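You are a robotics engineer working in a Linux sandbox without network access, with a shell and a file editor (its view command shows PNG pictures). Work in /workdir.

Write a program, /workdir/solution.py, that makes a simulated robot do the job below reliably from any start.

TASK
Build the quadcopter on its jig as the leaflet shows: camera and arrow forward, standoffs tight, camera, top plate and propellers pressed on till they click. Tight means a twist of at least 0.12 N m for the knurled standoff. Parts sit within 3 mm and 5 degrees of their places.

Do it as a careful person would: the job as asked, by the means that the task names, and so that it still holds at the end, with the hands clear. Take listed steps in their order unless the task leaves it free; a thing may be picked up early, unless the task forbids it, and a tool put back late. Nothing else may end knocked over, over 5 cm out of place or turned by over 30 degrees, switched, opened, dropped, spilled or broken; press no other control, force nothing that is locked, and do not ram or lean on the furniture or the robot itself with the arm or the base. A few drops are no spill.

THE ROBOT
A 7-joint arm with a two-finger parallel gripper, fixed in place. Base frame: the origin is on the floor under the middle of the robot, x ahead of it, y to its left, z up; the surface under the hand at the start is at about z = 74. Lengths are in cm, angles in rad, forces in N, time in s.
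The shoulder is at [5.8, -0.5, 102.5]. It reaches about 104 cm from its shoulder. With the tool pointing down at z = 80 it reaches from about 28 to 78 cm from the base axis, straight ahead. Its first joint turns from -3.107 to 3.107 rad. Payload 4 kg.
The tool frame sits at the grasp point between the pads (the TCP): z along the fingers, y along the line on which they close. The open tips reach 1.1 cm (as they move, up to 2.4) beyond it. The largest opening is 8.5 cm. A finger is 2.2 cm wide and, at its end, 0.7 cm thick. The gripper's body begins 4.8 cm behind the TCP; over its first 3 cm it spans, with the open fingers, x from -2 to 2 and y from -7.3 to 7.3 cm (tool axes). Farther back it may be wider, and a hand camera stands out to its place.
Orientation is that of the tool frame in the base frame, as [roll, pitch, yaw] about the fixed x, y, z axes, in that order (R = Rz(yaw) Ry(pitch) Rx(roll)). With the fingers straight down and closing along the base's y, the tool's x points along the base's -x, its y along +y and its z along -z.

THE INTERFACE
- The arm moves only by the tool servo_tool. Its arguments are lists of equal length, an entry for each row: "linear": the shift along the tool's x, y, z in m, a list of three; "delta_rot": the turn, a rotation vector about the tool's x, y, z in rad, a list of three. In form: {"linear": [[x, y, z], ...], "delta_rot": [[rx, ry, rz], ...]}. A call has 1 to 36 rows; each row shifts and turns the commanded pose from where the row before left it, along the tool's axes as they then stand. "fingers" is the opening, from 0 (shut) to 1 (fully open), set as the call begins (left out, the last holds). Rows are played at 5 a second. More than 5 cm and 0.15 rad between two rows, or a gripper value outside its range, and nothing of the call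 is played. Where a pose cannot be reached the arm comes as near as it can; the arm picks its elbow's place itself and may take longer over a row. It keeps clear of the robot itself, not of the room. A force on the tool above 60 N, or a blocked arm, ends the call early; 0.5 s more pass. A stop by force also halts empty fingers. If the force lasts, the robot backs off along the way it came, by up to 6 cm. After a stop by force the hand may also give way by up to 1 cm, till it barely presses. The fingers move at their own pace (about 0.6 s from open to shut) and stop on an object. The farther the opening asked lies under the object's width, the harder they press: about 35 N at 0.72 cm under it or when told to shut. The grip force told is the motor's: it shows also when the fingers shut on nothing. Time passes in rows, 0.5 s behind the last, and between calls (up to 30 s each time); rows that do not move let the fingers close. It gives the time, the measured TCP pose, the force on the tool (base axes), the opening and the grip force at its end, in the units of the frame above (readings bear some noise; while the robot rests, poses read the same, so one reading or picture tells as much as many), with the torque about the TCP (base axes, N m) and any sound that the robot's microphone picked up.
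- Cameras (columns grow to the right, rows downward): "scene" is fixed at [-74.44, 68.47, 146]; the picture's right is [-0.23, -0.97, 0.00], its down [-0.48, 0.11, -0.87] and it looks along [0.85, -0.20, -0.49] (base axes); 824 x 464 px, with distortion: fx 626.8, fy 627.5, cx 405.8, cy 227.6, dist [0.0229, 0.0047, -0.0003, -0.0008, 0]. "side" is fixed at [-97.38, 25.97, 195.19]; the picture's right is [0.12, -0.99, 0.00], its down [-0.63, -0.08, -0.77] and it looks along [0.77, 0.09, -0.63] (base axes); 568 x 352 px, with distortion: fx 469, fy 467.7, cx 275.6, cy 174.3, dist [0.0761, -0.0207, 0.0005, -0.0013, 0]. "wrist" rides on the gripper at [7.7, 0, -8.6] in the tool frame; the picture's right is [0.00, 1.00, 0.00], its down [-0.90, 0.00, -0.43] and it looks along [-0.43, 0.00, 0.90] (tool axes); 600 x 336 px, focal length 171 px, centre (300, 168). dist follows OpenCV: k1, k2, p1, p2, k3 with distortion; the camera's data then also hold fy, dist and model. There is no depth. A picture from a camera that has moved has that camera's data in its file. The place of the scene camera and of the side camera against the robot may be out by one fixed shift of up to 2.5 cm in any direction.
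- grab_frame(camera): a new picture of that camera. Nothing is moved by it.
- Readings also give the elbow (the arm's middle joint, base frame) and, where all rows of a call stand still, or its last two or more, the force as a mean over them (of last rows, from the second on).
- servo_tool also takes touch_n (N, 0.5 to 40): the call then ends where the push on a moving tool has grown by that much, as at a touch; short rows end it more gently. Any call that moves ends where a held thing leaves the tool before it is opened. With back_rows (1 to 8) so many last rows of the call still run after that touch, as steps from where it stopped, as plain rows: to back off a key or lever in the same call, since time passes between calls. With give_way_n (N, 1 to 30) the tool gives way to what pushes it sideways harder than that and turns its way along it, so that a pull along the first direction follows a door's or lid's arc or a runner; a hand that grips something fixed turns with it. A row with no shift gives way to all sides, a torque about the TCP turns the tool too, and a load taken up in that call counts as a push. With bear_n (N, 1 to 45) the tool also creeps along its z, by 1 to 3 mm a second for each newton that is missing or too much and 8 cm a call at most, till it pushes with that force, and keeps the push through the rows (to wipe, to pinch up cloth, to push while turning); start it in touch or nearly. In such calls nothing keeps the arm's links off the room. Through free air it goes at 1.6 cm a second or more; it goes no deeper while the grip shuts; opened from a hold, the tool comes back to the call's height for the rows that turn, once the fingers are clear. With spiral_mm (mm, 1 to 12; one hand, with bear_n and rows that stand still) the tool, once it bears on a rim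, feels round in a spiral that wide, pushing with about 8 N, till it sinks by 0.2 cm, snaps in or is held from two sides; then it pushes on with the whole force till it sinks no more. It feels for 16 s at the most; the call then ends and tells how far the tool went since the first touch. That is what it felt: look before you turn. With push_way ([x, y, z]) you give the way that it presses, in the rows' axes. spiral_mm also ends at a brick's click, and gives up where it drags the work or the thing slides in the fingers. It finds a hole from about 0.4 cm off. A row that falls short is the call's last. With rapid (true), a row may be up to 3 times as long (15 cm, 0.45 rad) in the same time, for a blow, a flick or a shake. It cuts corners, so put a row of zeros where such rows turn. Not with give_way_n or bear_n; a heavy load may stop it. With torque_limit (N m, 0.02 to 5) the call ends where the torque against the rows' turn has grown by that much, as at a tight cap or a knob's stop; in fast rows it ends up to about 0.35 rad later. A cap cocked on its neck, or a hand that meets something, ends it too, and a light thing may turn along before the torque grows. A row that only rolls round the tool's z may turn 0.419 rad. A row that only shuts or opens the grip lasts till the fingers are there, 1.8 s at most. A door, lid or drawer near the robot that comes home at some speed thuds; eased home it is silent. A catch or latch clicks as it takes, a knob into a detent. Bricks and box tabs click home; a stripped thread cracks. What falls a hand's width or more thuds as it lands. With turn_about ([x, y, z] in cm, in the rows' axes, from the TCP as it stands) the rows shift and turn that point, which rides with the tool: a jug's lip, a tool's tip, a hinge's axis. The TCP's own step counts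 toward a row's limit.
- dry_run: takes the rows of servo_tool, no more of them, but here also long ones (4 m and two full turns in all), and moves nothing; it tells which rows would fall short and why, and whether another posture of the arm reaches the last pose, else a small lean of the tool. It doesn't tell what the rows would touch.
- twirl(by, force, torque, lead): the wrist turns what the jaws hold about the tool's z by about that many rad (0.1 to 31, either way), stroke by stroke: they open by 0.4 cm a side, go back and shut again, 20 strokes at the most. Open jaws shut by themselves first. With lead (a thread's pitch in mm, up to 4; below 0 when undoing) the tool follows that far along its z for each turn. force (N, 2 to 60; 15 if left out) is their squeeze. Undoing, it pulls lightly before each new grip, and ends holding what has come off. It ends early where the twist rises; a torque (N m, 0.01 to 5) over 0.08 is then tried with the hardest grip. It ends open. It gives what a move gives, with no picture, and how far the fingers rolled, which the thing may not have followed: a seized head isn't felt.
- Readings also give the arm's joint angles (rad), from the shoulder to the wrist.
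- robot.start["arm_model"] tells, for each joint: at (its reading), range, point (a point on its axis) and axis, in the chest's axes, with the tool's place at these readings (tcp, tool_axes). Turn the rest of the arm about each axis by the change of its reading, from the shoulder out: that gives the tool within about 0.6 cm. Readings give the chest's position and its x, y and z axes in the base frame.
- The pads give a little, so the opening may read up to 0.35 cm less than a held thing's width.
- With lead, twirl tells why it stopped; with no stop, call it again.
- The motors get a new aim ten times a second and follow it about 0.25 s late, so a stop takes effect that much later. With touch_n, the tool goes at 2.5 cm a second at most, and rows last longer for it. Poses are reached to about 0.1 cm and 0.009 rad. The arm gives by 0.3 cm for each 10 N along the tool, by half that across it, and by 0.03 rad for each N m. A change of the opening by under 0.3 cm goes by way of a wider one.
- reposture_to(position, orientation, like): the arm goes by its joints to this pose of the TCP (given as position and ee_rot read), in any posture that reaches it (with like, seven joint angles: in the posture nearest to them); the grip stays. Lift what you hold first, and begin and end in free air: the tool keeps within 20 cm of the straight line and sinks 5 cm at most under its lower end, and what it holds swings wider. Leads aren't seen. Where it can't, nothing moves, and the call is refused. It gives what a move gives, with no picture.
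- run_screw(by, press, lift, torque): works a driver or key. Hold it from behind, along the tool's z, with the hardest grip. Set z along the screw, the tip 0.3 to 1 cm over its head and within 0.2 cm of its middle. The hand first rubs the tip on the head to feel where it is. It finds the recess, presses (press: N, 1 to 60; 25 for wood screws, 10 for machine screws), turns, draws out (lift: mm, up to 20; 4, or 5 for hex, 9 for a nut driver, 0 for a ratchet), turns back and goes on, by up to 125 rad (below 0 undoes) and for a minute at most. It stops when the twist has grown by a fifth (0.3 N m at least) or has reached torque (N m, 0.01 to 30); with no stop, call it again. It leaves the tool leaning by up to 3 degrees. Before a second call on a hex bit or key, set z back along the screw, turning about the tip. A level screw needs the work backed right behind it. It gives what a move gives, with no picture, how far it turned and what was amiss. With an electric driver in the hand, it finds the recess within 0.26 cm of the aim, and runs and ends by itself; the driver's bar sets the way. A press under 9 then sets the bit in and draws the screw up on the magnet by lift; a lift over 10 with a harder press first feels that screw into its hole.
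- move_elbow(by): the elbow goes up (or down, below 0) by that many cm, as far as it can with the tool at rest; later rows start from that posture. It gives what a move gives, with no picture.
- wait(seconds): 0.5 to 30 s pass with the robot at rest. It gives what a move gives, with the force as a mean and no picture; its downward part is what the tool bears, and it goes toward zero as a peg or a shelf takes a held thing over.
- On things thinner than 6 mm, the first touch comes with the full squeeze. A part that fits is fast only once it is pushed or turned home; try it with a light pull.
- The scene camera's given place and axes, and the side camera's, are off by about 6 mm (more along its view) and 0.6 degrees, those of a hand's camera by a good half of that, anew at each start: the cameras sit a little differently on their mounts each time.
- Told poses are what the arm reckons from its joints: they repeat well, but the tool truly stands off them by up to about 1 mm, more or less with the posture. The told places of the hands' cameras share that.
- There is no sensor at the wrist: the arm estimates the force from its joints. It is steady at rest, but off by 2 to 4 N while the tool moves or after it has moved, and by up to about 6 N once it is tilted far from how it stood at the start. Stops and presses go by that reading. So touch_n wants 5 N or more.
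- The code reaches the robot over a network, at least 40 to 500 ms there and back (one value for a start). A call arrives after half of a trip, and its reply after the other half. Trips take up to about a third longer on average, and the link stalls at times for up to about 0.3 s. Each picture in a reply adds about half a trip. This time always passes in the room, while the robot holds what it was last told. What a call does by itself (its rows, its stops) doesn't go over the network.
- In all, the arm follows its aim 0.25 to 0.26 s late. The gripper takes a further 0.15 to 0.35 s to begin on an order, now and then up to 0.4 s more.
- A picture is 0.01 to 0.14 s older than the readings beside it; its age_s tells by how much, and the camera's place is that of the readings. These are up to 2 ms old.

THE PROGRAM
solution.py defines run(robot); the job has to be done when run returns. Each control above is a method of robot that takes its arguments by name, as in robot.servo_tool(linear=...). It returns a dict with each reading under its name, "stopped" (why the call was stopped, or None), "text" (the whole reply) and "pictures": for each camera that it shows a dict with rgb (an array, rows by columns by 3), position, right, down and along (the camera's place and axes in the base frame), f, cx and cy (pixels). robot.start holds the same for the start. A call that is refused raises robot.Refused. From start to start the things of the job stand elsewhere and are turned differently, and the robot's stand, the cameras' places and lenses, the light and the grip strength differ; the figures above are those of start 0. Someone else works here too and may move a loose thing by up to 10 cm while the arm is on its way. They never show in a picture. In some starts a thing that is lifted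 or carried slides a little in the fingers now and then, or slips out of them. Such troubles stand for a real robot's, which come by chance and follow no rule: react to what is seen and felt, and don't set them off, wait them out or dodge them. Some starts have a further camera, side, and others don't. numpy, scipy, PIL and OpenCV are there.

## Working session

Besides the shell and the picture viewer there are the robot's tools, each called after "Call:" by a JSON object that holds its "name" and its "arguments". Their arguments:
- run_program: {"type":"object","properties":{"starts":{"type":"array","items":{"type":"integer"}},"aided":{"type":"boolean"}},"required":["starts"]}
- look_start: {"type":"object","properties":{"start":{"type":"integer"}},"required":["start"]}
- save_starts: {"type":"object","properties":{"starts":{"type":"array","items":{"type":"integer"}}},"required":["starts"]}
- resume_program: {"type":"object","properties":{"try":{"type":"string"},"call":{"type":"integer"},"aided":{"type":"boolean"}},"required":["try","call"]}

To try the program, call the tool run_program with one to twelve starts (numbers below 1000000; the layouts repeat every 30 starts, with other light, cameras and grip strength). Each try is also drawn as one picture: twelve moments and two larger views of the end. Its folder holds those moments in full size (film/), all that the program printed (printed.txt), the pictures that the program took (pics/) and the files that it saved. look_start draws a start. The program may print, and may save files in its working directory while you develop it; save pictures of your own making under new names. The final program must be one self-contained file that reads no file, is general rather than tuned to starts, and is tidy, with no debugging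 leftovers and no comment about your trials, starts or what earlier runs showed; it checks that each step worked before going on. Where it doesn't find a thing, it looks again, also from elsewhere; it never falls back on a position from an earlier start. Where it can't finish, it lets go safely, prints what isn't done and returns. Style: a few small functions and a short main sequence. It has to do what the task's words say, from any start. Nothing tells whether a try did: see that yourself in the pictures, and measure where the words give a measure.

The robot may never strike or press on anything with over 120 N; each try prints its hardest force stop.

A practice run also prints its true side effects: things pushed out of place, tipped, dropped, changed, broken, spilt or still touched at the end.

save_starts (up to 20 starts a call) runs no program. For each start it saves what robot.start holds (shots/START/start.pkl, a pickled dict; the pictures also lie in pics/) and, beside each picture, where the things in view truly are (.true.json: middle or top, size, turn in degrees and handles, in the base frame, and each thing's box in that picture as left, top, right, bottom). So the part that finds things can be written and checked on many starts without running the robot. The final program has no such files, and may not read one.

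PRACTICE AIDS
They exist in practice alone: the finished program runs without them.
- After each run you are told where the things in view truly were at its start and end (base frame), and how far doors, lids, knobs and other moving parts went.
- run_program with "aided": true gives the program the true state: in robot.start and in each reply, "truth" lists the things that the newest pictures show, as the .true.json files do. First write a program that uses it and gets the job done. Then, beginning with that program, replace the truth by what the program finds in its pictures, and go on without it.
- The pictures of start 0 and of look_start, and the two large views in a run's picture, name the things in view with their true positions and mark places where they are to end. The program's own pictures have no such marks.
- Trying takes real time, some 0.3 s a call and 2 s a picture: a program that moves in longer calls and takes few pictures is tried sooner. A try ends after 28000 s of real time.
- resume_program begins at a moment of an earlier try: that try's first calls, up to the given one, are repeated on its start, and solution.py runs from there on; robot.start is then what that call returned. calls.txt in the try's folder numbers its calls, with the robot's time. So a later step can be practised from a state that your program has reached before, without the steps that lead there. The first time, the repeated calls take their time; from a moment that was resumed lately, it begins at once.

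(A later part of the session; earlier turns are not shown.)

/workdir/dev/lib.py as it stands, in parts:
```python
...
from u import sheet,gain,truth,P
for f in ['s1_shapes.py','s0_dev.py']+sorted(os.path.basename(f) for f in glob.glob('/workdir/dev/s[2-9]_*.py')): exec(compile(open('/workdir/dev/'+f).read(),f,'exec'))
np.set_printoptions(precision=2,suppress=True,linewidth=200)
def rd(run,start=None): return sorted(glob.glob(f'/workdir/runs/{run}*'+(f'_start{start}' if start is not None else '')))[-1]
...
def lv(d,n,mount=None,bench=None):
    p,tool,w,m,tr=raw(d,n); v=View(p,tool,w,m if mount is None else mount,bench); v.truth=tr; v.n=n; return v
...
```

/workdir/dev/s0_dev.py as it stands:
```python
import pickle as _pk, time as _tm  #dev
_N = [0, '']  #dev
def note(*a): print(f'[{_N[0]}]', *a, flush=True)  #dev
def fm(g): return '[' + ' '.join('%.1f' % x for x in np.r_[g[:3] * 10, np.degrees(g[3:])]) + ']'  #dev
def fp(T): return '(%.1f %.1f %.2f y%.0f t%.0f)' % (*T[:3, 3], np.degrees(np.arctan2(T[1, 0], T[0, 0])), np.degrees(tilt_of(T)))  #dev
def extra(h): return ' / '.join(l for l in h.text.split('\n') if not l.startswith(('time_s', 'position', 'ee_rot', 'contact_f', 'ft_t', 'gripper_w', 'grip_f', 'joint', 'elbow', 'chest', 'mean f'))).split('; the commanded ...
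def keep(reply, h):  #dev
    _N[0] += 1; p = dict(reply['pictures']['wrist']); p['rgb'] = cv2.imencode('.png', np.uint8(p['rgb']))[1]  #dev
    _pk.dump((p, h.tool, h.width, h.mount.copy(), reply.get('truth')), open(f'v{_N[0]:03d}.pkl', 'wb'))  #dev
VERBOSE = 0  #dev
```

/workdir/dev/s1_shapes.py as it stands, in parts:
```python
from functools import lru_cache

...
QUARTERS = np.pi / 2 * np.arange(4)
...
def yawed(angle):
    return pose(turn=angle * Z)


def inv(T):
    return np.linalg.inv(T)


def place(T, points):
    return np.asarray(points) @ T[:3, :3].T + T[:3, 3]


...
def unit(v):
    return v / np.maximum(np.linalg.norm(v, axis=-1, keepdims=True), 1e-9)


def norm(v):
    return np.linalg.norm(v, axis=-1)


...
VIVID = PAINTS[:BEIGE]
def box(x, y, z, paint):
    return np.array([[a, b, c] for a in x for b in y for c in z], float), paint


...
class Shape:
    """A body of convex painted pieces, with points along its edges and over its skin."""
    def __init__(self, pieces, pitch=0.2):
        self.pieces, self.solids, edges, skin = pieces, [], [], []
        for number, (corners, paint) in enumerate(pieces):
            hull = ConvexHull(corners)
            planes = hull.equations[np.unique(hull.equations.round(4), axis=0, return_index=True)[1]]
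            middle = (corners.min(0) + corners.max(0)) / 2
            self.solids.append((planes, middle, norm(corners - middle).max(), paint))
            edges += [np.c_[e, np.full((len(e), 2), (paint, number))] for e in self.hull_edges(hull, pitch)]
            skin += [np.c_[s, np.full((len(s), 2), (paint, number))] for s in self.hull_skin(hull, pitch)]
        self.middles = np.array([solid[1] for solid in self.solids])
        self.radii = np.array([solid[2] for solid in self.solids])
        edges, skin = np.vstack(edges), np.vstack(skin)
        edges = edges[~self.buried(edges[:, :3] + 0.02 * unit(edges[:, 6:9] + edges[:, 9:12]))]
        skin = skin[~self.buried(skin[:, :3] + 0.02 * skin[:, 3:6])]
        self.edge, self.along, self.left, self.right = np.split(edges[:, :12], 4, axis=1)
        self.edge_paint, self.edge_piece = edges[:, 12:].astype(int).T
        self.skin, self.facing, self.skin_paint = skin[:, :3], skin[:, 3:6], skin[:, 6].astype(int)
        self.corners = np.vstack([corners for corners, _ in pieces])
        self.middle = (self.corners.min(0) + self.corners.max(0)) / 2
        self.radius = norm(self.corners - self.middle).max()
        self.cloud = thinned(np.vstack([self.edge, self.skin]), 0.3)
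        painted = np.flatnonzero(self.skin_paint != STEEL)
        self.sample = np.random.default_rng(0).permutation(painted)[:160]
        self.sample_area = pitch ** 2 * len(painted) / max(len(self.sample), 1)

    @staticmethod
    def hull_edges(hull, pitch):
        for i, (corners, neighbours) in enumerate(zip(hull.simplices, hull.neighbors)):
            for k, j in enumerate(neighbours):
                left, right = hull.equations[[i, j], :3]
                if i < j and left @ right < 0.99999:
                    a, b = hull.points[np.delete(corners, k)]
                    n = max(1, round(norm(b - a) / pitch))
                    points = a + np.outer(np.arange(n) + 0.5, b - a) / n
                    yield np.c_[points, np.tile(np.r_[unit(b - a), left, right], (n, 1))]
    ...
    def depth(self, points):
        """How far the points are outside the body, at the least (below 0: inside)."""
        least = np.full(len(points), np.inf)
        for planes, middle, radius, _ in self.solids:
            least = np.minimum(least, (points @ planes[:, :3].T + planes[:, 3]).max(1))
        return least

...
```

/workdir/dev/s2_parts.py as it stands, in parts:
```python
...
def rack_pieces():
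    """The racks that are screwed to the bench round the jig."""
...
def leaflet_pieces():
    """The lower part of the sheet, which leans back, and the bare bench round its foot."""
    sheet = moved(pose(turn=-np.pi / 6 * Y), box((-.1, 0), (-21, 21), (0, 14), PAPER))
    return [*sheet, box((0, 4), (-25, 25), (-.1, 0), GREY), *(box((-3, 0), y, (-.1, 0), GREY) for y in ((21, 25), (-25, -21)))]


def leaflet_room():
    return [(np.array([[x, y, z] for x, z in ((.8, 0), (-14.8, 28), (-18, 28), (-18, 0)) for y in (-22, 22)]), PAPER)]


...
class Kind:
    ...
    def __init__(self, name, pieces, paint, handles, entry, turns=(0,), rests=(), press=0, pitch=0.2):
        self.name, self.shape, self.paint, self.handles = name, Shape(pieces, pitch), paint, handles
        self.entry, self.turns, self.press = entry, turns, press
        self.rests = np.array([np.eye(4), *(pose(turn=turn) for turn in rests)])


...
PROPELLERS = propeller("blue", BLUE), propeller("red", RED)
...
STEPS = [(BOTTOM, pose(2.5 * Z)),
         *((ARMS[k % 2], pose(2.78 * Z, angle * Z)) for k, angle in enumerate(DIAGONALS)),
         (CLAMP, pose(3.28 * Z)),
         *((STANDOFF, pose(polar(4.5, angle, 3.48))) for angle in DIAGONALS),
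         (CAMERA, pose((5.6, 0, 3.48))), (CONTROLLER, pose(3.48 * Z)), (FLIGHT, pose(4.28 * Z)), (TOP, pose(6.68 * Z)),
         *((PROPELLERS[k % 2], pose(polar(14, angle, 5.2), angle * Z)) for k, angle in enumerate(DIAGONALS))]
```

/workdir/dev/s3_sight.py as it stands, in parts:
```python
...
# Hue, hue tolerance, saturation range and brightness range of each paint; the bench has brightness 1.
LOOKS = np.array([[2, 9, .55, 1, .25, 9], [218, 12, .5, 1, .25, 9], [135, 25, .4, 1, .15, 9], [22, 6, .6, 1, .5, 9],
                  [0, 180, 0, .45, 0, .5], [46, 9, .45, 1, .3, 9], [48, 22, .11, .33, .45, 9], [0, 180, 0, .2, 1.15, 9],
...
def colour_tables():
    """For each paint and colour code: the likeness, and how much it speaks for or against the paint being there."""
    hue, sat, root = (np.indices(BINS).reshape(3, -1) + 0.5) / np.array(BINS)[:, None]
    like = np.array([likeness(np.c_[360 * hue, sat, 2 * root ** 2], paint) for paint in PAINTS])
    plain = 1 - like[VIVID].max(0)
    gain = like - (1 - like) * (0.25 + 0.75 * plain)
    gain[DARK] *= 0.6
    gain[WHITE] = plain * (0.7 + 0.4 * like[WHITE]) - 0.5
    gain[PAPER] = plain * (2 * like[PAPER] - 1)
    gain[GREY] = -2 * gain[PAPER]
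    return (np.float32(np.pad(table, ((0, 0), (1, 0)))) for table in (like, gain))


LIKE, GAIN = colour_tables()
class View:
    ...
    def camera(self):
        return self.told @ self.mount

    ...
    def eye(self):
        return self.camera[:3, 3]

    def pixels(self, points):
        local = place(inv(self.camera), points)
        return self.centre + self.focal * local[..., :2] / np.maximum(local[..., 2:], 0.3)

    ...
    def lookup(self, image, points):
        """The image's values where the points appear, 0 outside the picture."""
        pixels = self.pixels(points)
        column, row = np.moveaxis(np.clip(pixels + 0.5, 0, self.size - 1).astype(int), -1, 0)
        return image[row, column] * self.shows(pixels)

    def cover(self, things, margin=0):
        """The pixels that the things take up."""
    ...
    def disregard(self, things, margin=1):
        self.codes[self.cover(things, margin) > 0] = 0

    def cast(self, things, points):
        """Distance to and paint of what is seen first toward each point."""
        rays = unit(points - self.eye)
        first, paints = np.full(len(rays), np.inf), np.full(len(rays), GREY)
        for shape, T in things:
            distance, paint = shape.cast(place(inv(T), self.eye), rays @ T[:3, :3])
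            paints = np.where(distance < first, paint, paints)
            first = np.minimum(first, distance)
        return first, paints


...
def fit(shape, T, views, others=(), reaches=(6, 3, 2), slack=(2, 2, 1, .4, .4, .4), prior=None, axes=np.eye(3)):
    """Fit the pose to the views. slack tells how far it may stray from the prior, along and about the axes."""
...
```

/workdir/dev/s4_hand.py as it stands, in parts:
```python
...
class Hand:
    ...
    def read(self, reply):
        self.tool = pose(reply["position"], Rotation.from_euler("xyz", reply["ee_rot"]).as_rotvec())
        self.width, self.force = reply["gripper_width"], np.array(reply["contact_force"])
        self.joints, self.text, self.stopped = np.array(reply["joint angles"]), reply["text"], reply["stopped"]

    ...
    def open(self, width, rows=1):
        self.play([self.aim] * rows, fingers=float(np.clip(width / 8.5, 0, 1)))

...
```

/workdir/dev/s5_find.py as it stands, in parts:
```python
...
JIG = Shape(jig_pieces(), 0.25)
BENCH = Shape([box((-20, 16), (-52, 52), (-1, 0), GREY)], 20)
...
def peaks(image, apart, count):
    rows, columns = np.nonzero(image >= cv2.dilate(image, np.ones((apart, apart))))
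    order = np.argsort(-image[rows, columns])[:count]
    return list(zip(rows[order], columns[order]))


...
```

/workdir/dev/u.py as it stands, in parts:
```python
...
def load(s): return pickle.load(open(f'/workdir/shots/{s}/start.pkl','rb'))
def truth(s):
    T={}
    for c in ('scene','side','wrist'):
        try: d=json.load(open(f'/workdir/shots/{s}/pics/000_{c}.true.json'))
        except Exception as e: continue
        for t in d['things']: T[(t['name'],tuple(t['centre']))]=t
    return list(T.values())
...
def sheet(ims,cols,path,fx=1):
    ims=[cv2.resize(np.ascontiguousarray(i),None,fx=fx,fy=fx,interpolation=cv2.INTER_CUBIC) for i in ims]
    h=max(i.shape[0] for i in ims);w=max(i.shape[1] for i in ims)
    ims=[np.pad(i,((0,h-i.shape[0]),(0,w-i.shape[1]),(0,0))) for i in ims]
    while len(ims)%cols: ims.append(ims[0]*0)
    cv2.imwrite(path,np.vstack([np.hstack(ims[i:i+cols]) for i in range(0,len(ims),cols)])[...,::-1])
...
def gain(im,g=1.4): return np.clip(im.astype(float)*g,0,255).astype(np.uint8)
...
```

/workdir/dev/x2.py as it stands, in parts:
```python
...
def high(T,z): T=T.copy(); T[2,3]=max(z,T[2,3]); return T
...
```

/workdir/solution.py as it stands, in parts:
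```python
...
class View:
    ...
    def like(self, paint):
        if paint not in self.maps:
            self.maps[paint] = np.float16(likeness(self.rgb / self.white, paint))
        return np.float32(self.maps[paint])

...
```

View /tmp/a.png

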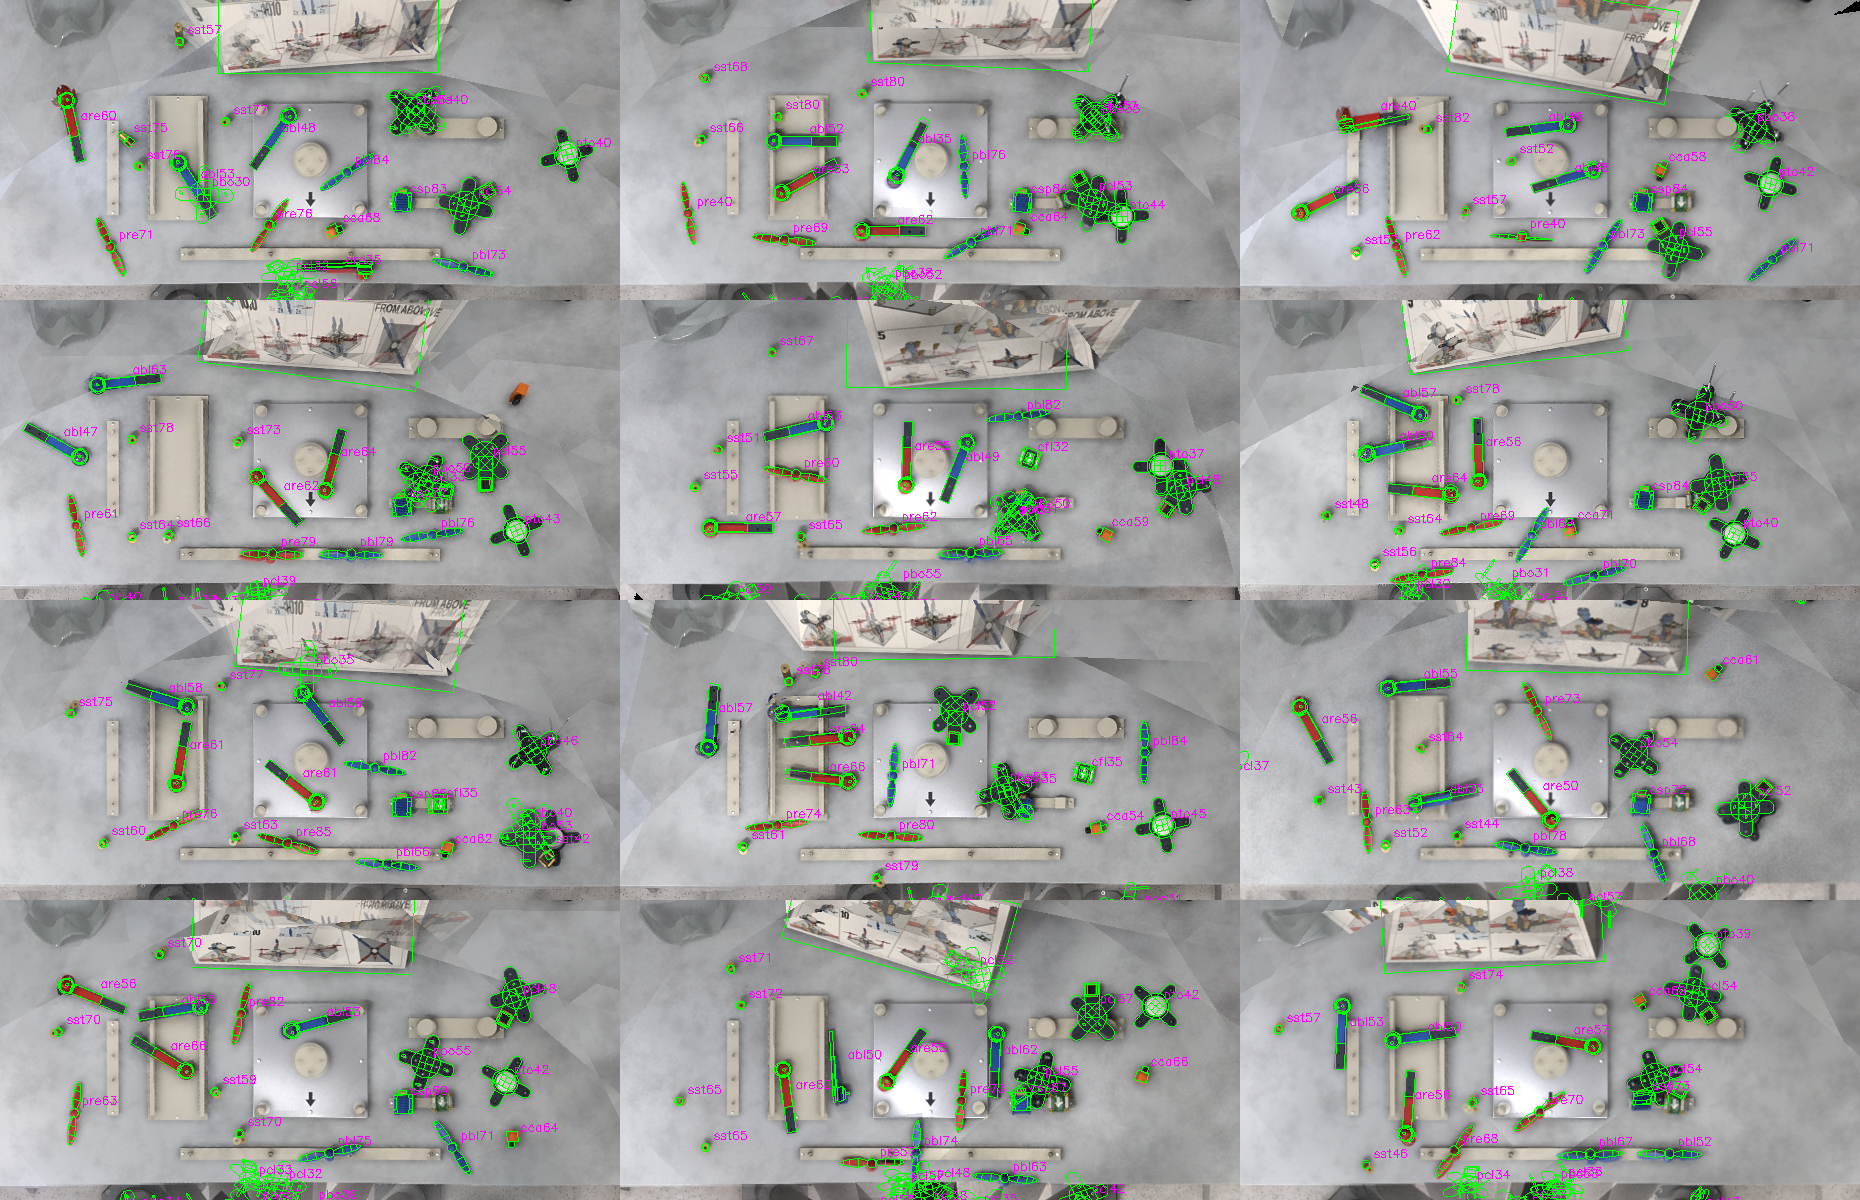

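```bash
cd /workdir/dev; cp t.py tdet.py; cat > t.py <<'E'
from lib import *
L=[]
for s in(4,6,7):
    d=rd('010',s); J,m=pickle.load(open(d+'/jig.pkl','rb'))
    for n in(5,12,20):
        v=lv(d,n,m,(BENCH,J)); c=v.rgb/v.white; warm=(c[...,0]-c[...,2])/(c.max(-1)+.05)
        L+=[np.uint8(np.clip(c*150,0,255)),np.uint8(np.dstack([np.clip(128+warm*1000,0,255)]*2+[128+127*GAIN[PAPER][v.codes]]))]
sheet(L,6,'/tmp/a.png',.52)
E
python3 t.py
```

```text
(no output)
```

View /tmp/a.png

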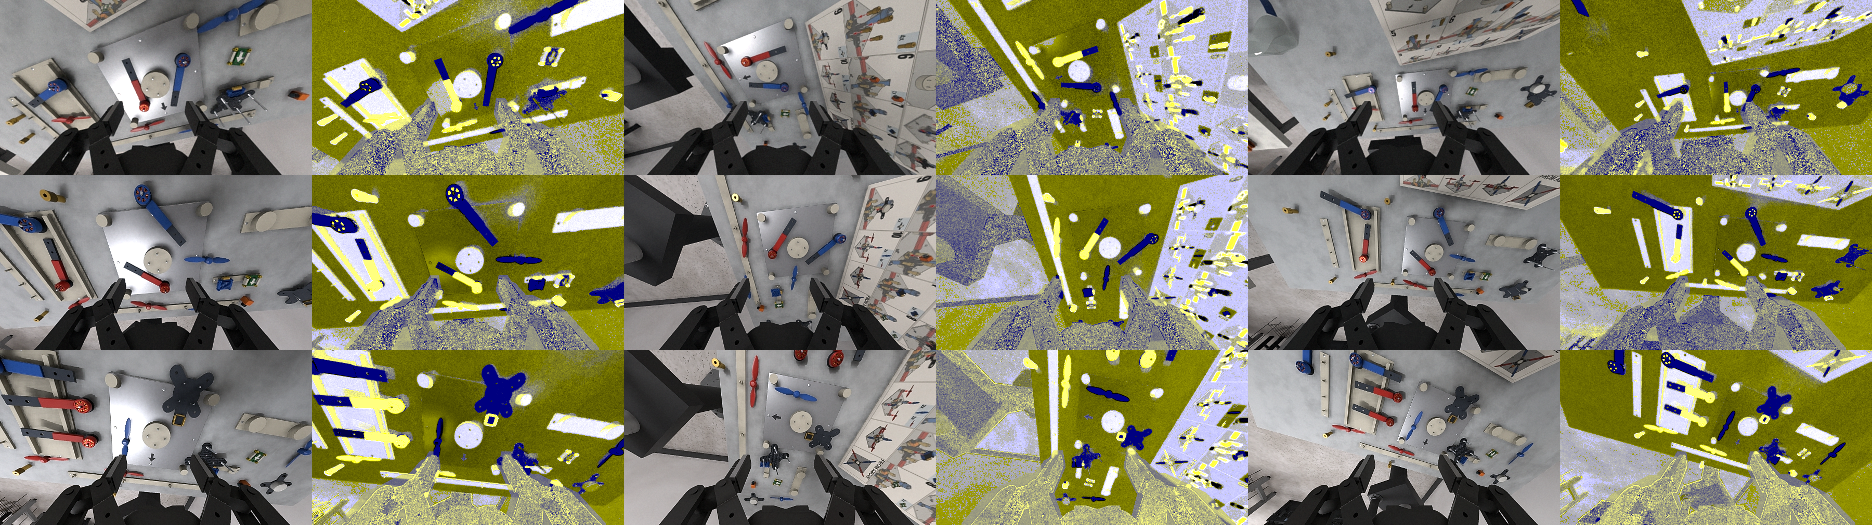

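```bash
cd /workdir/dev; python3 - <<'E'
s=open('s1_shapes.py').read()
a=s.index('        painted = np.flatnonzero'); b=s.index('    @staticmethod\n    def hull_edges')
s=s[:a]+'\n'+s[b:]
open('s1_shapes.py','w').write(s)
s=open('s3_sight.py').read()
s=s.replace("""    gain[DARK] *= 0.6
    gain[WHITE] = plain * (0.7 + 0.4 * like[WHITE]) - 0.5
    gain[PAPER] = plain * (2 * like[PAPER] - 1)
    gain[GREY] = -2 * gain[PAPER]
""","""    gain[WHITE] = plain * (1.1 + 0.4 * like[WHITE]) - 0.5
    gain[PAPER] = 1 - 2 * plain * (1 - like[PAPER])
    gain[GREY] = 1 - 2 * like[PAPER]
""")
s=s.replace('''    def cast(self, things, points):''','''    def confine(self, things):
        self.codes[self.cover(things) == 0] = 0

    def cast(self, things, points):''')
open('s3_sight.py','w').write(s)
s=open('s2_parts.py').read()
s=s.replace("(0, 14), PAPER))","(0, 8), PAPER))").replace("box((-3, 0), y,","box((-4, 0), y,")
open('s2_parts.py','w').write(s)
E
cat > s6_search.py <<'E'


# ---------------------------------------------------------------- finding the parts

CHANCE = np.random.default_rng(0)
RACKS, LEAFLET, LEAFLET_ROOM = Shape(rack_pieces(), 0.4), Shape(leaflet_pieces(), 0.7), Shape(leaflet_room(), 1.5)
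BENCH_TOP = Shape([box((-46, 25), (-65, 65), (-1, 0), GREY)], 20)
SIGHTS = unit(np.random.default_rng(1).normal(size=(200, 3)))


class Thing:
    """A part, where it is believed to be. trust is the share of it that the pictures bear out."""

    def __init__(self, kind, T, trust=1.0):
        self.kind, self.shape, self.T, self.trust = kind, kind.shape, T, trust

    @property
    def middle(self):
        return place(self.T, self.shape.middle)

    @property
    def cloud(self):
        return place(self.T, self.shape.cloud)

    def distance(self, points):
        return self.shape.depth(place(inv(self.T), np.atleast_2d(points)))


def bodies(things):
    return [(thing.shape, thing.T) for thing in things]


@lru_cache(None)
def patches(shape, count):
    """Some points of the skin, their normals, their paints and the area that each stands for from each of the SIGHTS."""
    painted = np.flatnonzero(shape.skin_paint != STEEL)
    index = np.random.default_rng(0).permutation(painted)[:count]
    points, paints = shape.skin[index], shape.skin_paint[index]
    eyes = shape.middle - 1000 * SIGHTS
    seen = [shape.cast(eye, unit(points - eye))[0] > norm(points - eye) - 0.3 for eye in eyes]
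    worth = np.select([paints == DARK, paints == WHITE, paints == GOLD], [0.6, 0.6, 1.5], 1)
    area = np.float32(seen * worth * shape.pitch ** 2 * len(painted) / len(index))
    return np.float32(np.c_[points, np.ones(len(index))].T), np.float32(shape.facing[index].T), paints, area


def evidence(shape, poses, views, count=200):
    """For each pose, the area whose colours bear the shape out, and the share of the visible area that this is."""
    points, facing, paints, areas = patches(shape, count)
    total, most = 0, 0
    for view in views:
        local = np.float32(inv(view.camera) @ poses)[:, :3]
        x, y, z = (local @ points).transpose(1, 0, 2)
        scale = np.float32(view.focal) / np.maximum(z, 1)
        column, row = (np.int32(a * scale + np.float32(c + 0.5)) for a, c in zip((x, y), view.centre))
        inside = (column > 0) & (column < view.size[0]) & (row > 0) & (row < view.size[1])
        codes = view.codes.ravel()[(row * view.size[0] + column) * inside] * inside
        sight = np.float32(np.einsum("nij,ni->nj", local[:, :, :3], unit(local @ np.r_[shape.middle, 1])))
        area = np.maximum(-sight @ facing, 0) * areas[(sight @ SIGHTS.T).argmax(1)] / len(views)
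        total, most = total + (area * GAIN[paints, codes]).sum(1), most + (area * (codes > 0)).sum(1)
    return total, total / (most + 0.2)


def jittered(poses, pivot, spread):
    """Random neighbours of the poses. spread is along and about the base's axes."""
    steps = CHANCE.normal(size=(len(poses), 6)) * spread * CHANCE.uniform(0.2, 1, (len(poses), 1))
    result = poses.copy()
    result[:, :3, :3] = Rotation.from_rotvec(steps[:, 3:]).as_matrix() @ poses[:, :3, :3]
    result[:, :3, 3] += steps[:, :3] + (poses - result)[:, :3, :3] @ pivot
    return result


def breed(poses, merit, pivot, spread, rounds=8):
    """The best pose that a few rounds of choosing and jittering give."""
    for k in range(rounds):
        best = poses[np.argsort(-merit(poses))[:max(40 - 6 * k, 8)]]
        poses = np.vstack([best, jittered(np.resize(best, (160, 4, 4)), pivot, np.array(spread) * 0.8 ** k)])
    return poses[merit(poses).argmax()]


def turned_at_random(count, yaw, tilt=0.0):
    turns = Rotation.from_rotvec(CHANCE.normal(size=(count, 3)) * [tilt, tilt, 0])
    poses = np.tile(np.eye(4), (count, 1, 1))
    poses[:, :3, :3] = (turns * Rotation.from_rotvec(CHANCE.uniform(-yaw, yaw, (count, 1)) * Z)).as_matrix()
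    return poses


def find_leaflet(jig, views):
    poses = turned_at_random(1500, 0.6)
    poses[:, :2, 3] = CHANCE.uniform((-30, -25), (-12, 25), (len(poses), 2))
    return breed(jig @ poses, lambda poses: evidence(LEAFLET, poses, views, 600)[1], np.zeros(3), (2, 3, 0, 0, 0, .1), 14)


def sharpness(view, points):
    """How much a view's word counts at these points."""
    ray = points - view.eye
    return (view.lookup(view.codes, points) > 0) * (20 * ray[..., 2] / (ray ** 2).sum(-1)) ** 4


def votes(views, points):
    """For each vivid paint, the share of the views that show it at these points."""
    total, weight = 0, 0.002
    for view in views:
        counts = sharpness(view, points)
        total, weight = total + counts * LIKE[:len(VIVID), view.lookup(view.codes, points)], weight + counts
    return total / weight


def seeds(shares, grid):
    """The points of the grid at which the views agree best on a paint."""
    shares = cv2.GaussianBlur(np.float32(shares), (0, 0), 0.7).reshape(grid.shape[:3])
    best = shares.max(2) + CHANCE.uniform(0, 0.01, shares.shape[:2])
    return [grid[row, column, shares[row, column].argmax()] for row, column in peaks(best, 7, 60) if best[row, column] > 0.3]


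class Sighting(Thing):
    """A part of this kind, lying this way, where it explains the colours round a seed best."""

    def __init__(self, kind, rest, seed, views, floor):
        super().__init__(kind, None)
        self.rest, self.views, self.floor = rest, views, floor
        poses = turned_at_random(600, np.pi, 0.1) @ rest
        points = CHANCE.choice(self.shape.skin[self.shape.skin_paint == kind.paint], len(poses))
        poses[:, :3, 3] = seed - np.einsum("nij,nj->ni", poses[:, :3, :3], points)
        self.T = breed(poses, self.merit, self.shape.middle, (.7, .7, .4, .15, .15, .25))
        self.weigh()

    def merit(self, poses):
        """Resting poses that explain much count most. Poses that reach into the bench are lifted out of it."""
        lift = (poses[:, 2, :3] @ self.shape.corners.T).min(1) + poses[:, 2, 3] - self.floor
        poses[:, 2, 3] -= np.minimum(lift, 0)
        area, share = evidence(self.shape, poses, self.views)
        tilt = np.arccos(np.clip(poses[:, 2, :3] @ self.rest[2, :3], -1, 1))
        return area * abs(share) * (1 - 0.3 * np.minimum(tilt, 1) - 0.03 * np.clip(lift, 0, 3) - 0.15 * (self.rest[2, 2] < 1))

    def weigh(self):
        self.worth = self.merit(self.T[None])[0]
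        self.area, self.trust = (float(a[0]) for a in evidence(self.shape, self.T[None], self.views))

    def sharpen(self, others):
        """Fit the edges."""
        self.T = breed(jittered(np.tile(self.T, (100, 1, 1)), self.shape.middle, (.5, .5, .4, .1, .1, .2)), self.merit,
                       self.shape.middle, (.3, .3, .2, .1, .1, .1), 5)
        self.T, self.support = fit(self.shape, self.T, self.views, others, (4, 3, 2), (.5, .5, .5, .2, .2, .2))
        self.weigh()


def detect(wanted, views, jig, low, high, others=(), cell=0.5):
    """The parts between two corners of the jig's frame, no more of a kind than are wanted.
    What one part explains is not counted for the next."""
    grid = place(jig, np.stack(np.meshgrid(np.arange(low[0], high[0], cell), np.arange(low[1], high[1], cell),
                                           np.arange(0.5, high[2], 1.1)), -1))
    found, wanted = [], Counter(wanted)
    for paint, shares in zip(VIVID, votes(views, grid)):
        rivals = []
        for seed in seeds(shares, grid):
            near = sorted(views, key=lambda view: -sharpness(view, seed))[:4]
            if any(thing.distance(seed) < 0.3 for thing in found) or votes(near, seed)[paint] < 0.25:
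                continue
            for kind in (kind for kind in +wanted if kind.paint == paint):
                for rest in kind.rests:
                    if not any(r.kind is kind and r.trust > 0.8 and r.distance(seed) < 0.7 for r in rivals):
                        rivals.append(Sighting(kind, rest, seed, near, jig[2, 3]))
        while rivals := [r for r in rivals if wanted[r.kind] and r.trust > 0.25 and r.area > 0.15 * r.kind.area]:
            rivals.sort(key=lambda r: r.worth)
            best = rivals.pop()
            best.sharpen([*others, *bodies(found)])
            note('  ?', best.kind.name, fp(inv(jig) @ best.T), 'area %.1f of %.1f trust %.2f sup %.2f' % (best.area, best.kind.area, best.trust, best.support)) if VERBOSE else 0  #dev
            if best.trust > 0.25 and best.support > 0.15:
                found.append(Thing(best.kind, best.T, best.trust))
                found[-1].support = best.support; found[-1].area = best.area  #dev
                wanted[best.kind] -= 1
                for view in views:
                    view.disregard(bodies([best]))
                for rival in rivals:
                    rival.weigh()
    return found
E
python3 - <<'E'
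s=open('/workdir/dev/s1_shapes.py').read()
s=s.replace("from functools","from collections import Counter\nfrom functools").replace("self.pieces, self.solids, edges, skin = pieces, [], [], []","self.pieces, self.pitch, self.solids, edges, skin = pieces, pitch, [], [], []")
open('/workdir/dev/s1_shapes.py','w').write(s)
s=open('/workdir/dev/s2_parts.py').read()
s=s.replace("        self.rests = np.array","        self.area = self.shape.facing[:, 2].clip(0).sum() * pitch ** 2\n        self.rests = np.array")
open('/workdir/dev/s2_parts.py','w').write(s)
s=open('/workdir/dev/tdet.py').read()
s=s.replace("v.disregard([(LEAFLET_ROOM,lf)])","v.disregard([(LEAFLET_ROOM,lf)]); v.confine([(BENCH_TOP,J)])").replace("detect(KINDS,V,J,(-30,-62),(26,62,4))","detect([k for k,_ in STEPS],V,J,(-30,-62),(25,62,4),[(JIG,J),(RACKS,J)])").replace("if f not in used]","if f not in used and not(f.kind in PROPELLERS and f.trust>.6)]")
open('/workdir/dev/tdet.py','w').write(s)
E
python3 tdet.py 0 1 2 3 4 5 6 7 8 9 14 19
```

```text
0 leaflet (-19.1 3.7 -0.00 y4 t0) 17 times 0.2 0.8 9.5
    bottom plate [-10.05  19.95   3.7 ] tilt 13 err 22.6 (9.3 30.9 1.22 y32 t12) 0.95
    clamp plate [ 8.54 32.19  2.1 ] tilt 12 err 22.6 (-9.6 20.3 1.36 y-90 t13) 0.74
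    flight controller [ 9.04 29.15  1.  ] tilt 18 err 99.0 None None
    extra []
1 leaflet (-20.3 9.9 -0.00 y1 t0) 17 times 0.2 0.7 9.1
    bottom plate [-9.07 32.78  3.94] tilt 15 err 17.2 (8.0 33.5 0.57 y-137 t7) 0.88
    clamp plate [ 6.84 32.1   2.63] tilt 18 err 16.8 (-8.5 33.2 1.46 y174 t15) 0.68
    flight controller [ 7.96 27.    1.93] tilt 20 err 99.0 None None
    camera [13.73 18.22  1.13] tilt 0 err 0.7 (13.1 16.8 1.25 y155 t90) 0.73
    extra []
2 leaflet (-16.2 0.7 -0.00 y-10 t0) 18 times 0.2 0.8 8.8
    camera [ 2.41 21.77  1.08] tilt 0 err 0.3 (2.1 23.0 1.17 y-3 t92) 0.73
    extra [('red propeller', 0.38)]
3 leaflet (-18.9 -0.1 -0.00 y-4 t0) 18 times 0.2 0.8 10.7
    bottom plate [ 3.4  22.73  3.59] tilt 14 err 12.9 (-0.7 35.0 0.29 y91 t3) 0.96
    clamp plate [ 0.71 34.89  1.39] tilt 3 err 12.5 (4.0 22.8 1.24 y12 t13) 0.78
    camera [-12.3   40.97   1.09] tilt 0 err 0.1 (-13.1 41.3 2.23 y-22 t170) 0.48
    extra []
4 leaflet (-16.4 11.7 -0.00 y5 t0) 18 times 0.2 0.8 11.6
    bottom plate [12.31 17.47  3.69] tilt 18 err 33.9 (5.3 50.5 0.34 y-37 t2) 0.92
    clamp plate [ 6.39 50.07  1.3 ] tilt 2 err 32.4 (11.5 17.7 0.52 y171 t4) 0.69
    standoff [ -1.96 -42.44   1.57] tilt 0 err 8.7 (5.4 -46.9 -0.00 y-156 t1) 0.52
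    camera [14.7  34.67  1.1 ] tilt 0 err 0.1 (16.0 34.8 1.16 y-112 t92) 0.64
    extra [('standoff', 0.36)]
5 leaflet (-21.4 -6.5 0.00 y10 t0) 17 times 0.3 1.0 11.9
    flight controller [ 7.75 29.27  0.78] tilt 13 err 99.0 None None
    extra []
6 leaflet (-18.3 6.7 -0.00 y-3 t0) 18 times 0.3 1.0 11.9
    bottom plate [-1.85 44.94  2.42] tilt 0 err 18.2 (15.8 43.5 1.09 y-43 t14) 0.94
    clamp plate [17.1  44.35  2.23] tilt 14 err 19.5 (-2.1 44.9 0.02 y-104 t0) 0.58
    camera [18.   27.45  1.14] tilt 0 err 0.1 (17.8 28.6 1.00 y-24 t89) 0.67
    extra []
7 leaflet (-21.8 -5.5 -0.00 y-2 t0) 18 times 0.3 1.0 10.9
    standoff [ 17.34 -37.57   1.63] tilt 0 err 27.5 (23.6 -10.8 0.02 y-77 t0) 0.78
    extra [('standoff', 0.67)]
8 leaflet (-19.0 4.9 0.00 y-3 t0) 16 times 0.2 0.7 12.1
    bottom plate [-0.97 16.56  2.75] tilt 3 err 25.5 (10.0 39.5 0.42 y144 t5) 0.98
    clamp plate [ 8.42 39.87  2.66] tilt 18 err 23.9 (-1.1 16.8 0.28 y95 t3) 0.73
    flight controller [ 8.12 25.97  1.66] tilt 0 err 99.0 None None
    standoff [ 15.15 -18.83   1.64] tilt 0 err 14.2 (16.9 -32.8 0.03 y43 t4) 0.51
    standoff [  8.16 -46.43   1.63] tilt 0 err 16.1 (16.9 -32.8 0.03 y43 t4) 0.51
    camera [-17.58  32.65   1.16] tilt 0 err 0.1 (-18.0 31.6 1.16 y135 t95) 0.69
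    top plate [10.82 39.57  0.96] tilt 0 err 99.0 None None
    extra [('blue propeller', 0.57), ('standoff', 0.88), ('standoff', 0.43)]
9 leaflet (-19.0 -2.2 0.00 y-2 t0) 18 times 0.3 0.9 12.1
    camera [15.85 40.31  1.07] tilt 0 err 0.1 (15.3 41.5 1.28 y-7 t95) 0.74
    extra []
14 leaflet (-20.1 -9.0 0.00 y-18 t0) 18 times 0.3 0.9 11.9
    camera [ 2.72 42.33  1.11] tilt 0 err 0.1 (3.0 41.2 1.02 y156 t85) 0.75
    extra []
19 leaflet (-19.9 -11.6 -0.00 y1 t0) 17 times 0.3 0.8 10.3
    flight controller [ 8.77 25.05  1.59] tilt 0 err 99.0 None None
    extra []
```

```bash
cd /workdir/dev; cat >> lib.py <<'E'
PAL=np.array([[255,0,0],[0,80,255],[0,200,0],[255,128,0],[0,0,0],[255,230,0]],float)
def classes(v):
    L=LIKE[:6][:,v.codes]; im=np.einsum('phw,pc->hwc',L,PAL)+(1-L.sum(0).clip(0,1))[...,None]*190; im[v.codes==0]=(255,180,255); return np.uint8(im.clip(0,255))
def zoom(v,c,r,im=None,size=230):
    p=v.pixels(np.array(c,float)); h=r*v.focal/((c-v.eye)@v.camera[:3,2]); k=size/2/h
    im=np.uint8(np.clip(v.rgb/v.white*170,0,255)) if im is None else im; f=im.shape[0]/v.rgb.shape[0]
    return cv2.warpAffine(im,np.array([[k/f,0,size/2-k*p[0]+(k/f-k)*.5],[0,k/f,size/2-k*p[1]+(k/f-k)*.5]]),(size,size),flags=cv2.INTER_LINEAR)
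E
cat > t.py <<'E'
from lib import *
L=[]
for s,name,r in((0,'clamp plate',8),(8,'clamp plate',8),(4,'orange nose camera',3),(9,'orange nose camera',3),(8,'green flight controller board',3.5),(19,'green flight controller board',3.5),(8,'knurled standoff',3)):
    d=rd('010',s); J,m=pickle.load(open(d+'/jig.pkl','rb')); V=[lv(d,n,m,(BENCH,J)) for n in range(2,23)]
    c=np.array([t['centre'] for t in truth(s) if t['name']==name][-1])
    for v in sorted(V,key=lambda v:-sharpness(v,c))[:4]: L+=[zoom(v,c,r),zoom(v,c,r,classes(v))]
sheet(L,8,'/tmp/a.png')
E
python3 t.py
```

```text
(no output)
```

View /tmp/a.png

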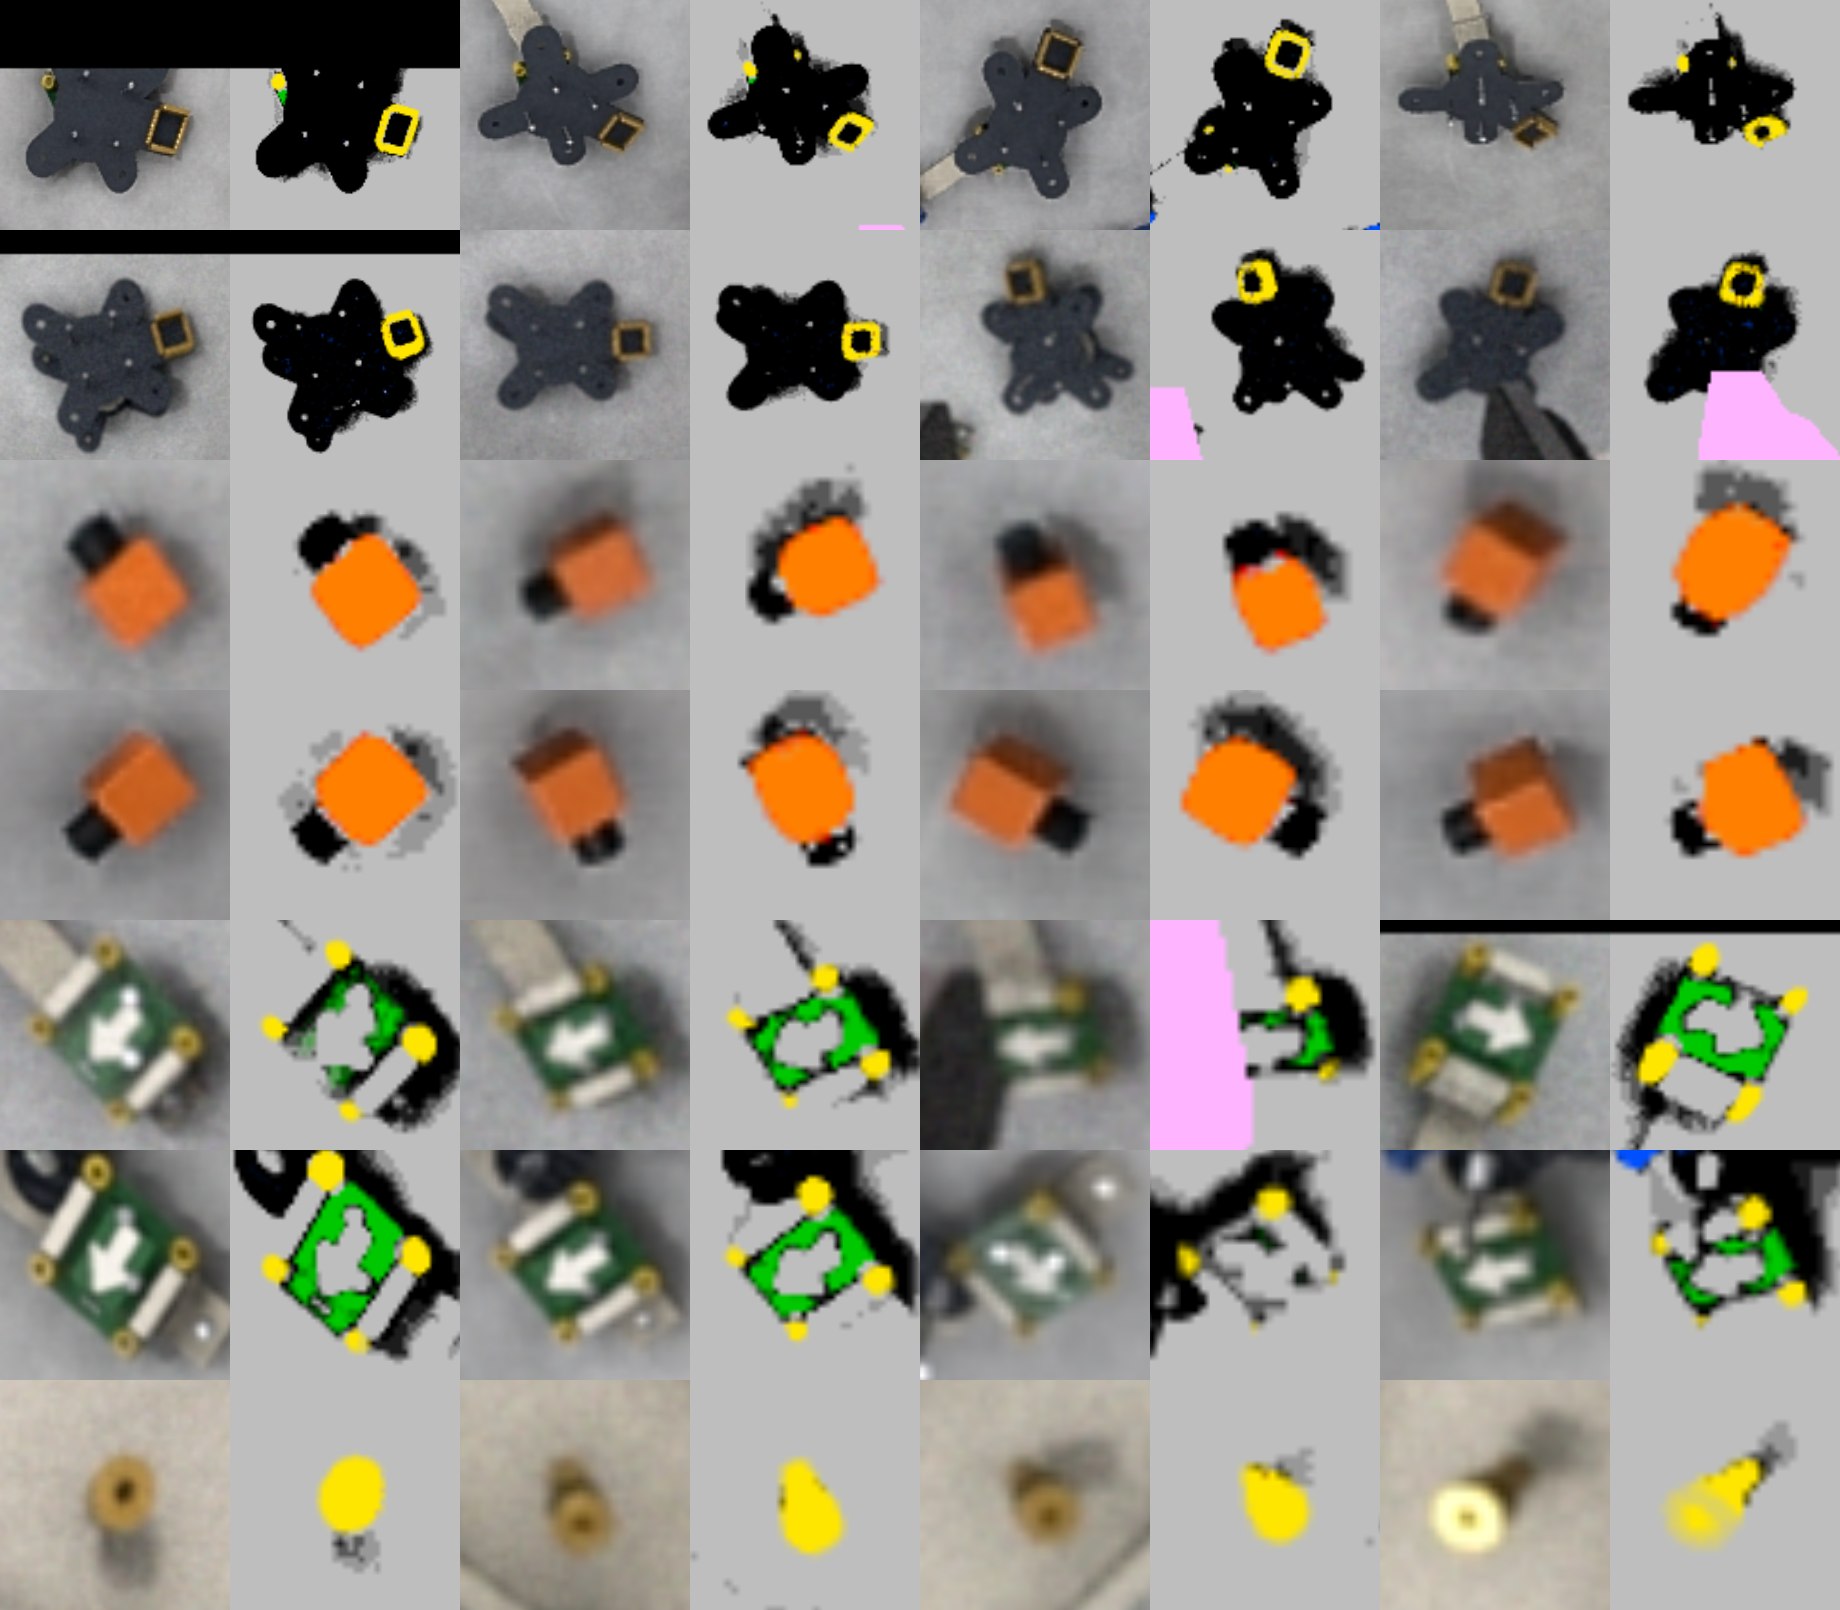

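```bash
cd /workdir/dev; python3 - <<'E'
s=open('s3_sight.py').read()
s=s.replace("[135, 25, .4, 1, .15, 9]","[135, 25, .25, 1, .15, 9]")
open('s3_sight.py','w').write(s)
s=open('s6_search.py').read()
s=s.replace("""        self.T = breed(poses, self.merit, self.shape.middle, (.7, .7, .4, .15, .15, .25))
        self.weigh()
""","""        self.T = breed(poses, self.merit, self.shape.middle, (.7, .7, .4, .15, .15, .25), 6)
        if kind.squarish:
            poses = np.array([self.polished(self.T @ yawed(quarter)) for quarter in QUARTERS])
            self.T = poses[self.merit(poses).argmax()]
        self.weigh()

    def polished(self, T):
        spread = .4, .4, .4, .12, .12, .15
        return breed(np.vstack([T[None], jittered(np.tile(T, (80, 1, 1)), self.shape.middle, spread)]), self.merit,
                     self.shape.middle, spread, 3)
""")
s=s.replace("""        self.T = breed(jittered(np.tile(self.T, (100, 1, 1)), self.shape.middle, (.5, .5, .4, .1, .1, .2)), self.merit,
                       self.shape.middle, (.3, .3, .2, .1, .1, .1), 5)
        self.T, self.support = fit(self.shape, self.T, self.views""","""        self.T, self.support = fit(self.shape, self.polished(self.T), self.views""")
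s=s.replace("- 0.15 * (self.rest","- 0.2 * (self.rest")
open('s6_search.py','w').write(s)
s=open('s2_parts.py').read()
s=s.replace("        self.rests = np.array","        self.squarish = len(turns) == 1 and norm(self.shape.middle[:2]) < 2\n        self.rests = np.array")
open('s2_parts.py','w').write(s)
E
(python3 tdet.py 0 1 2 3 4 5 > /tmp/o1 & python3 tdet.py 6 7 8 9 14 19 > /tmp/o2; wait); cat /tmp/o1 /tmp/o2
```

```text
0 leaflet (-19.1 3.7 -0.00 y4 t0) 17 times 0.4 1.6 13.4
    bottom plate [-10.05  19.95   3.7 ] tilt 13 err 22.6 (9.2 30.9 1.24 y-57 t12) 0.96
    clamp plate [ 8.54 32.19  2.1 ] tilt 12 err 22.9 (-9.6 20.3 1.35 y178 t13) 0.78
    flight controller [ 9.04 29.15  1.  ] tilt 18 err 99.0 None None
    extra []
1 leaflet (-20.4 9.9 -0.00 y1 t0) 18 times 0.3 1.4 13.7
    bottom plate [-9.07 32.78  3.94] tilt 15 err 16.6 (8.3 32.7 1.76 y-145 t18) 0.97
    clamp plate [ 6.84 32.1   2.63] tilt 18 err 16.8 (-8.5 33.2 1.46 y174 t15) 0.68
    camera [13.73 18.22  1.13] tilt 0 err 0.7 (13.1 16.8 1.27 y155 t91) 0.74
    extra []
2 leaflet (-16.2 0.8 0.00 y-10 t0) 18 times 0.2 1.2 10.3
    camera [ 2.41 21.77  1.08] tilt 0 err 0.3 (2.1 23.0 1.19 y-3 t91) 0.72
    extra [('red propeller', 0.38)]
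3 leaflet (-18.9 -0.1 0.00 y-4 t0) 18 times 0.2 1.1 11.1
    camera [-12.3   40.97   1.09] tilt 0 err 0.1 (-13.1 41.3 2.23 y-22 t169) 0.48
    extra []
4 leaflet (-16.4 11.6 0.00 y5 t0) 18 times 0.2 1.2 12.5
    camera [14.7  34.67  1.1 ] tilt 0 err 0.1 (16.0 34.9 1.17 y-111 t93) 0.66
    extra []
5 leaflet (-21.4 -6.6 0.00 y9 t0) 17 times 0.2 1.1 11.1
    flight controller [ 7.75 29.27  0.78] tilt 13 err 99.0 None None
    camera [13.4   3.95  1.08] tilt 0 err 0.0 (14.1 3.0 1.24 y-171 t91) 0.77
    extra []
6 leaflet (-18.3 6.6 0.00 y-3 t0) 18 times 0.4 1.7 14.1
    bottom plate [-1.85 44.94  2.42] tilt 0 err 18.2 (15.8 43.5 1.11 y137 t14) 0.96
    clamp plate [17.1  44.35  2.23] tilt 14 err 19.5 (-2.1 44.9 0.05 y-104 t0) 0.67
    camera [18.   27.45  1.14] tilt 0 err 1.2 (16.9 26.7 1.06 y154 t92) 0.76
    extra []
7 leaflet (-21.8 -5.5 -0.00 y-2 t0) 18 times 0.3 1.4 12.9
    extra []
8 leaflet (-19.0 4.9 0.00 y-3 t0) 17 times 0.2 1.3 11.8
    bottom plate [-0.97 16.56  2.75] tilt 3 err 25.6 (10.0 39.7 0.37 y57 t2) 0.95
    clamp plate [ 8.42 39.87  2.66] tilt 18 err 23.9 (-1.1 16.8 0.28 y95 t3) 0.73
    standoff [ 15.15 -18.83   1.64] tilt 0 err 14.2 (16.9 -32.8 0.03 y0 t5) 0.55
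    standoff [  8.16 -46.43   1.63] tilt 0 err 16.1 (16.9 -32.8 0.03 y0 t5) 0.55
    top plate [10.82 39.57  0.96] tilt 0 err 99.0 None None
    extra [('blue propeller', 0.57), ('standoff', 0.83), ('standoff', 0.44)]
9 leaflet (-19.0 -2.2 0.00 y-2 t0) 18 times 0.2 0.9 11.8
    camera [15.85 40.31  1.07] tilt 0 err 0.1 (15.3 41.4 1.31 y-6 t95) 0.72
    extra []
14 leaflet (-20.1 -8.9 -0.00 y-18 t0) 18 times 0.2 1.3 11.5
    camera [ 2.72 42.33  1.11] tilt 0 err 0.2 (3.0 41.3 0.93 y157 t83) 0.77
    extra []
19 leaflet (-19.9 -11.6 0.00 y1 t0) 18 times 0.2 1.1 9.5
    extra [('red propeller', 0.59)]
```

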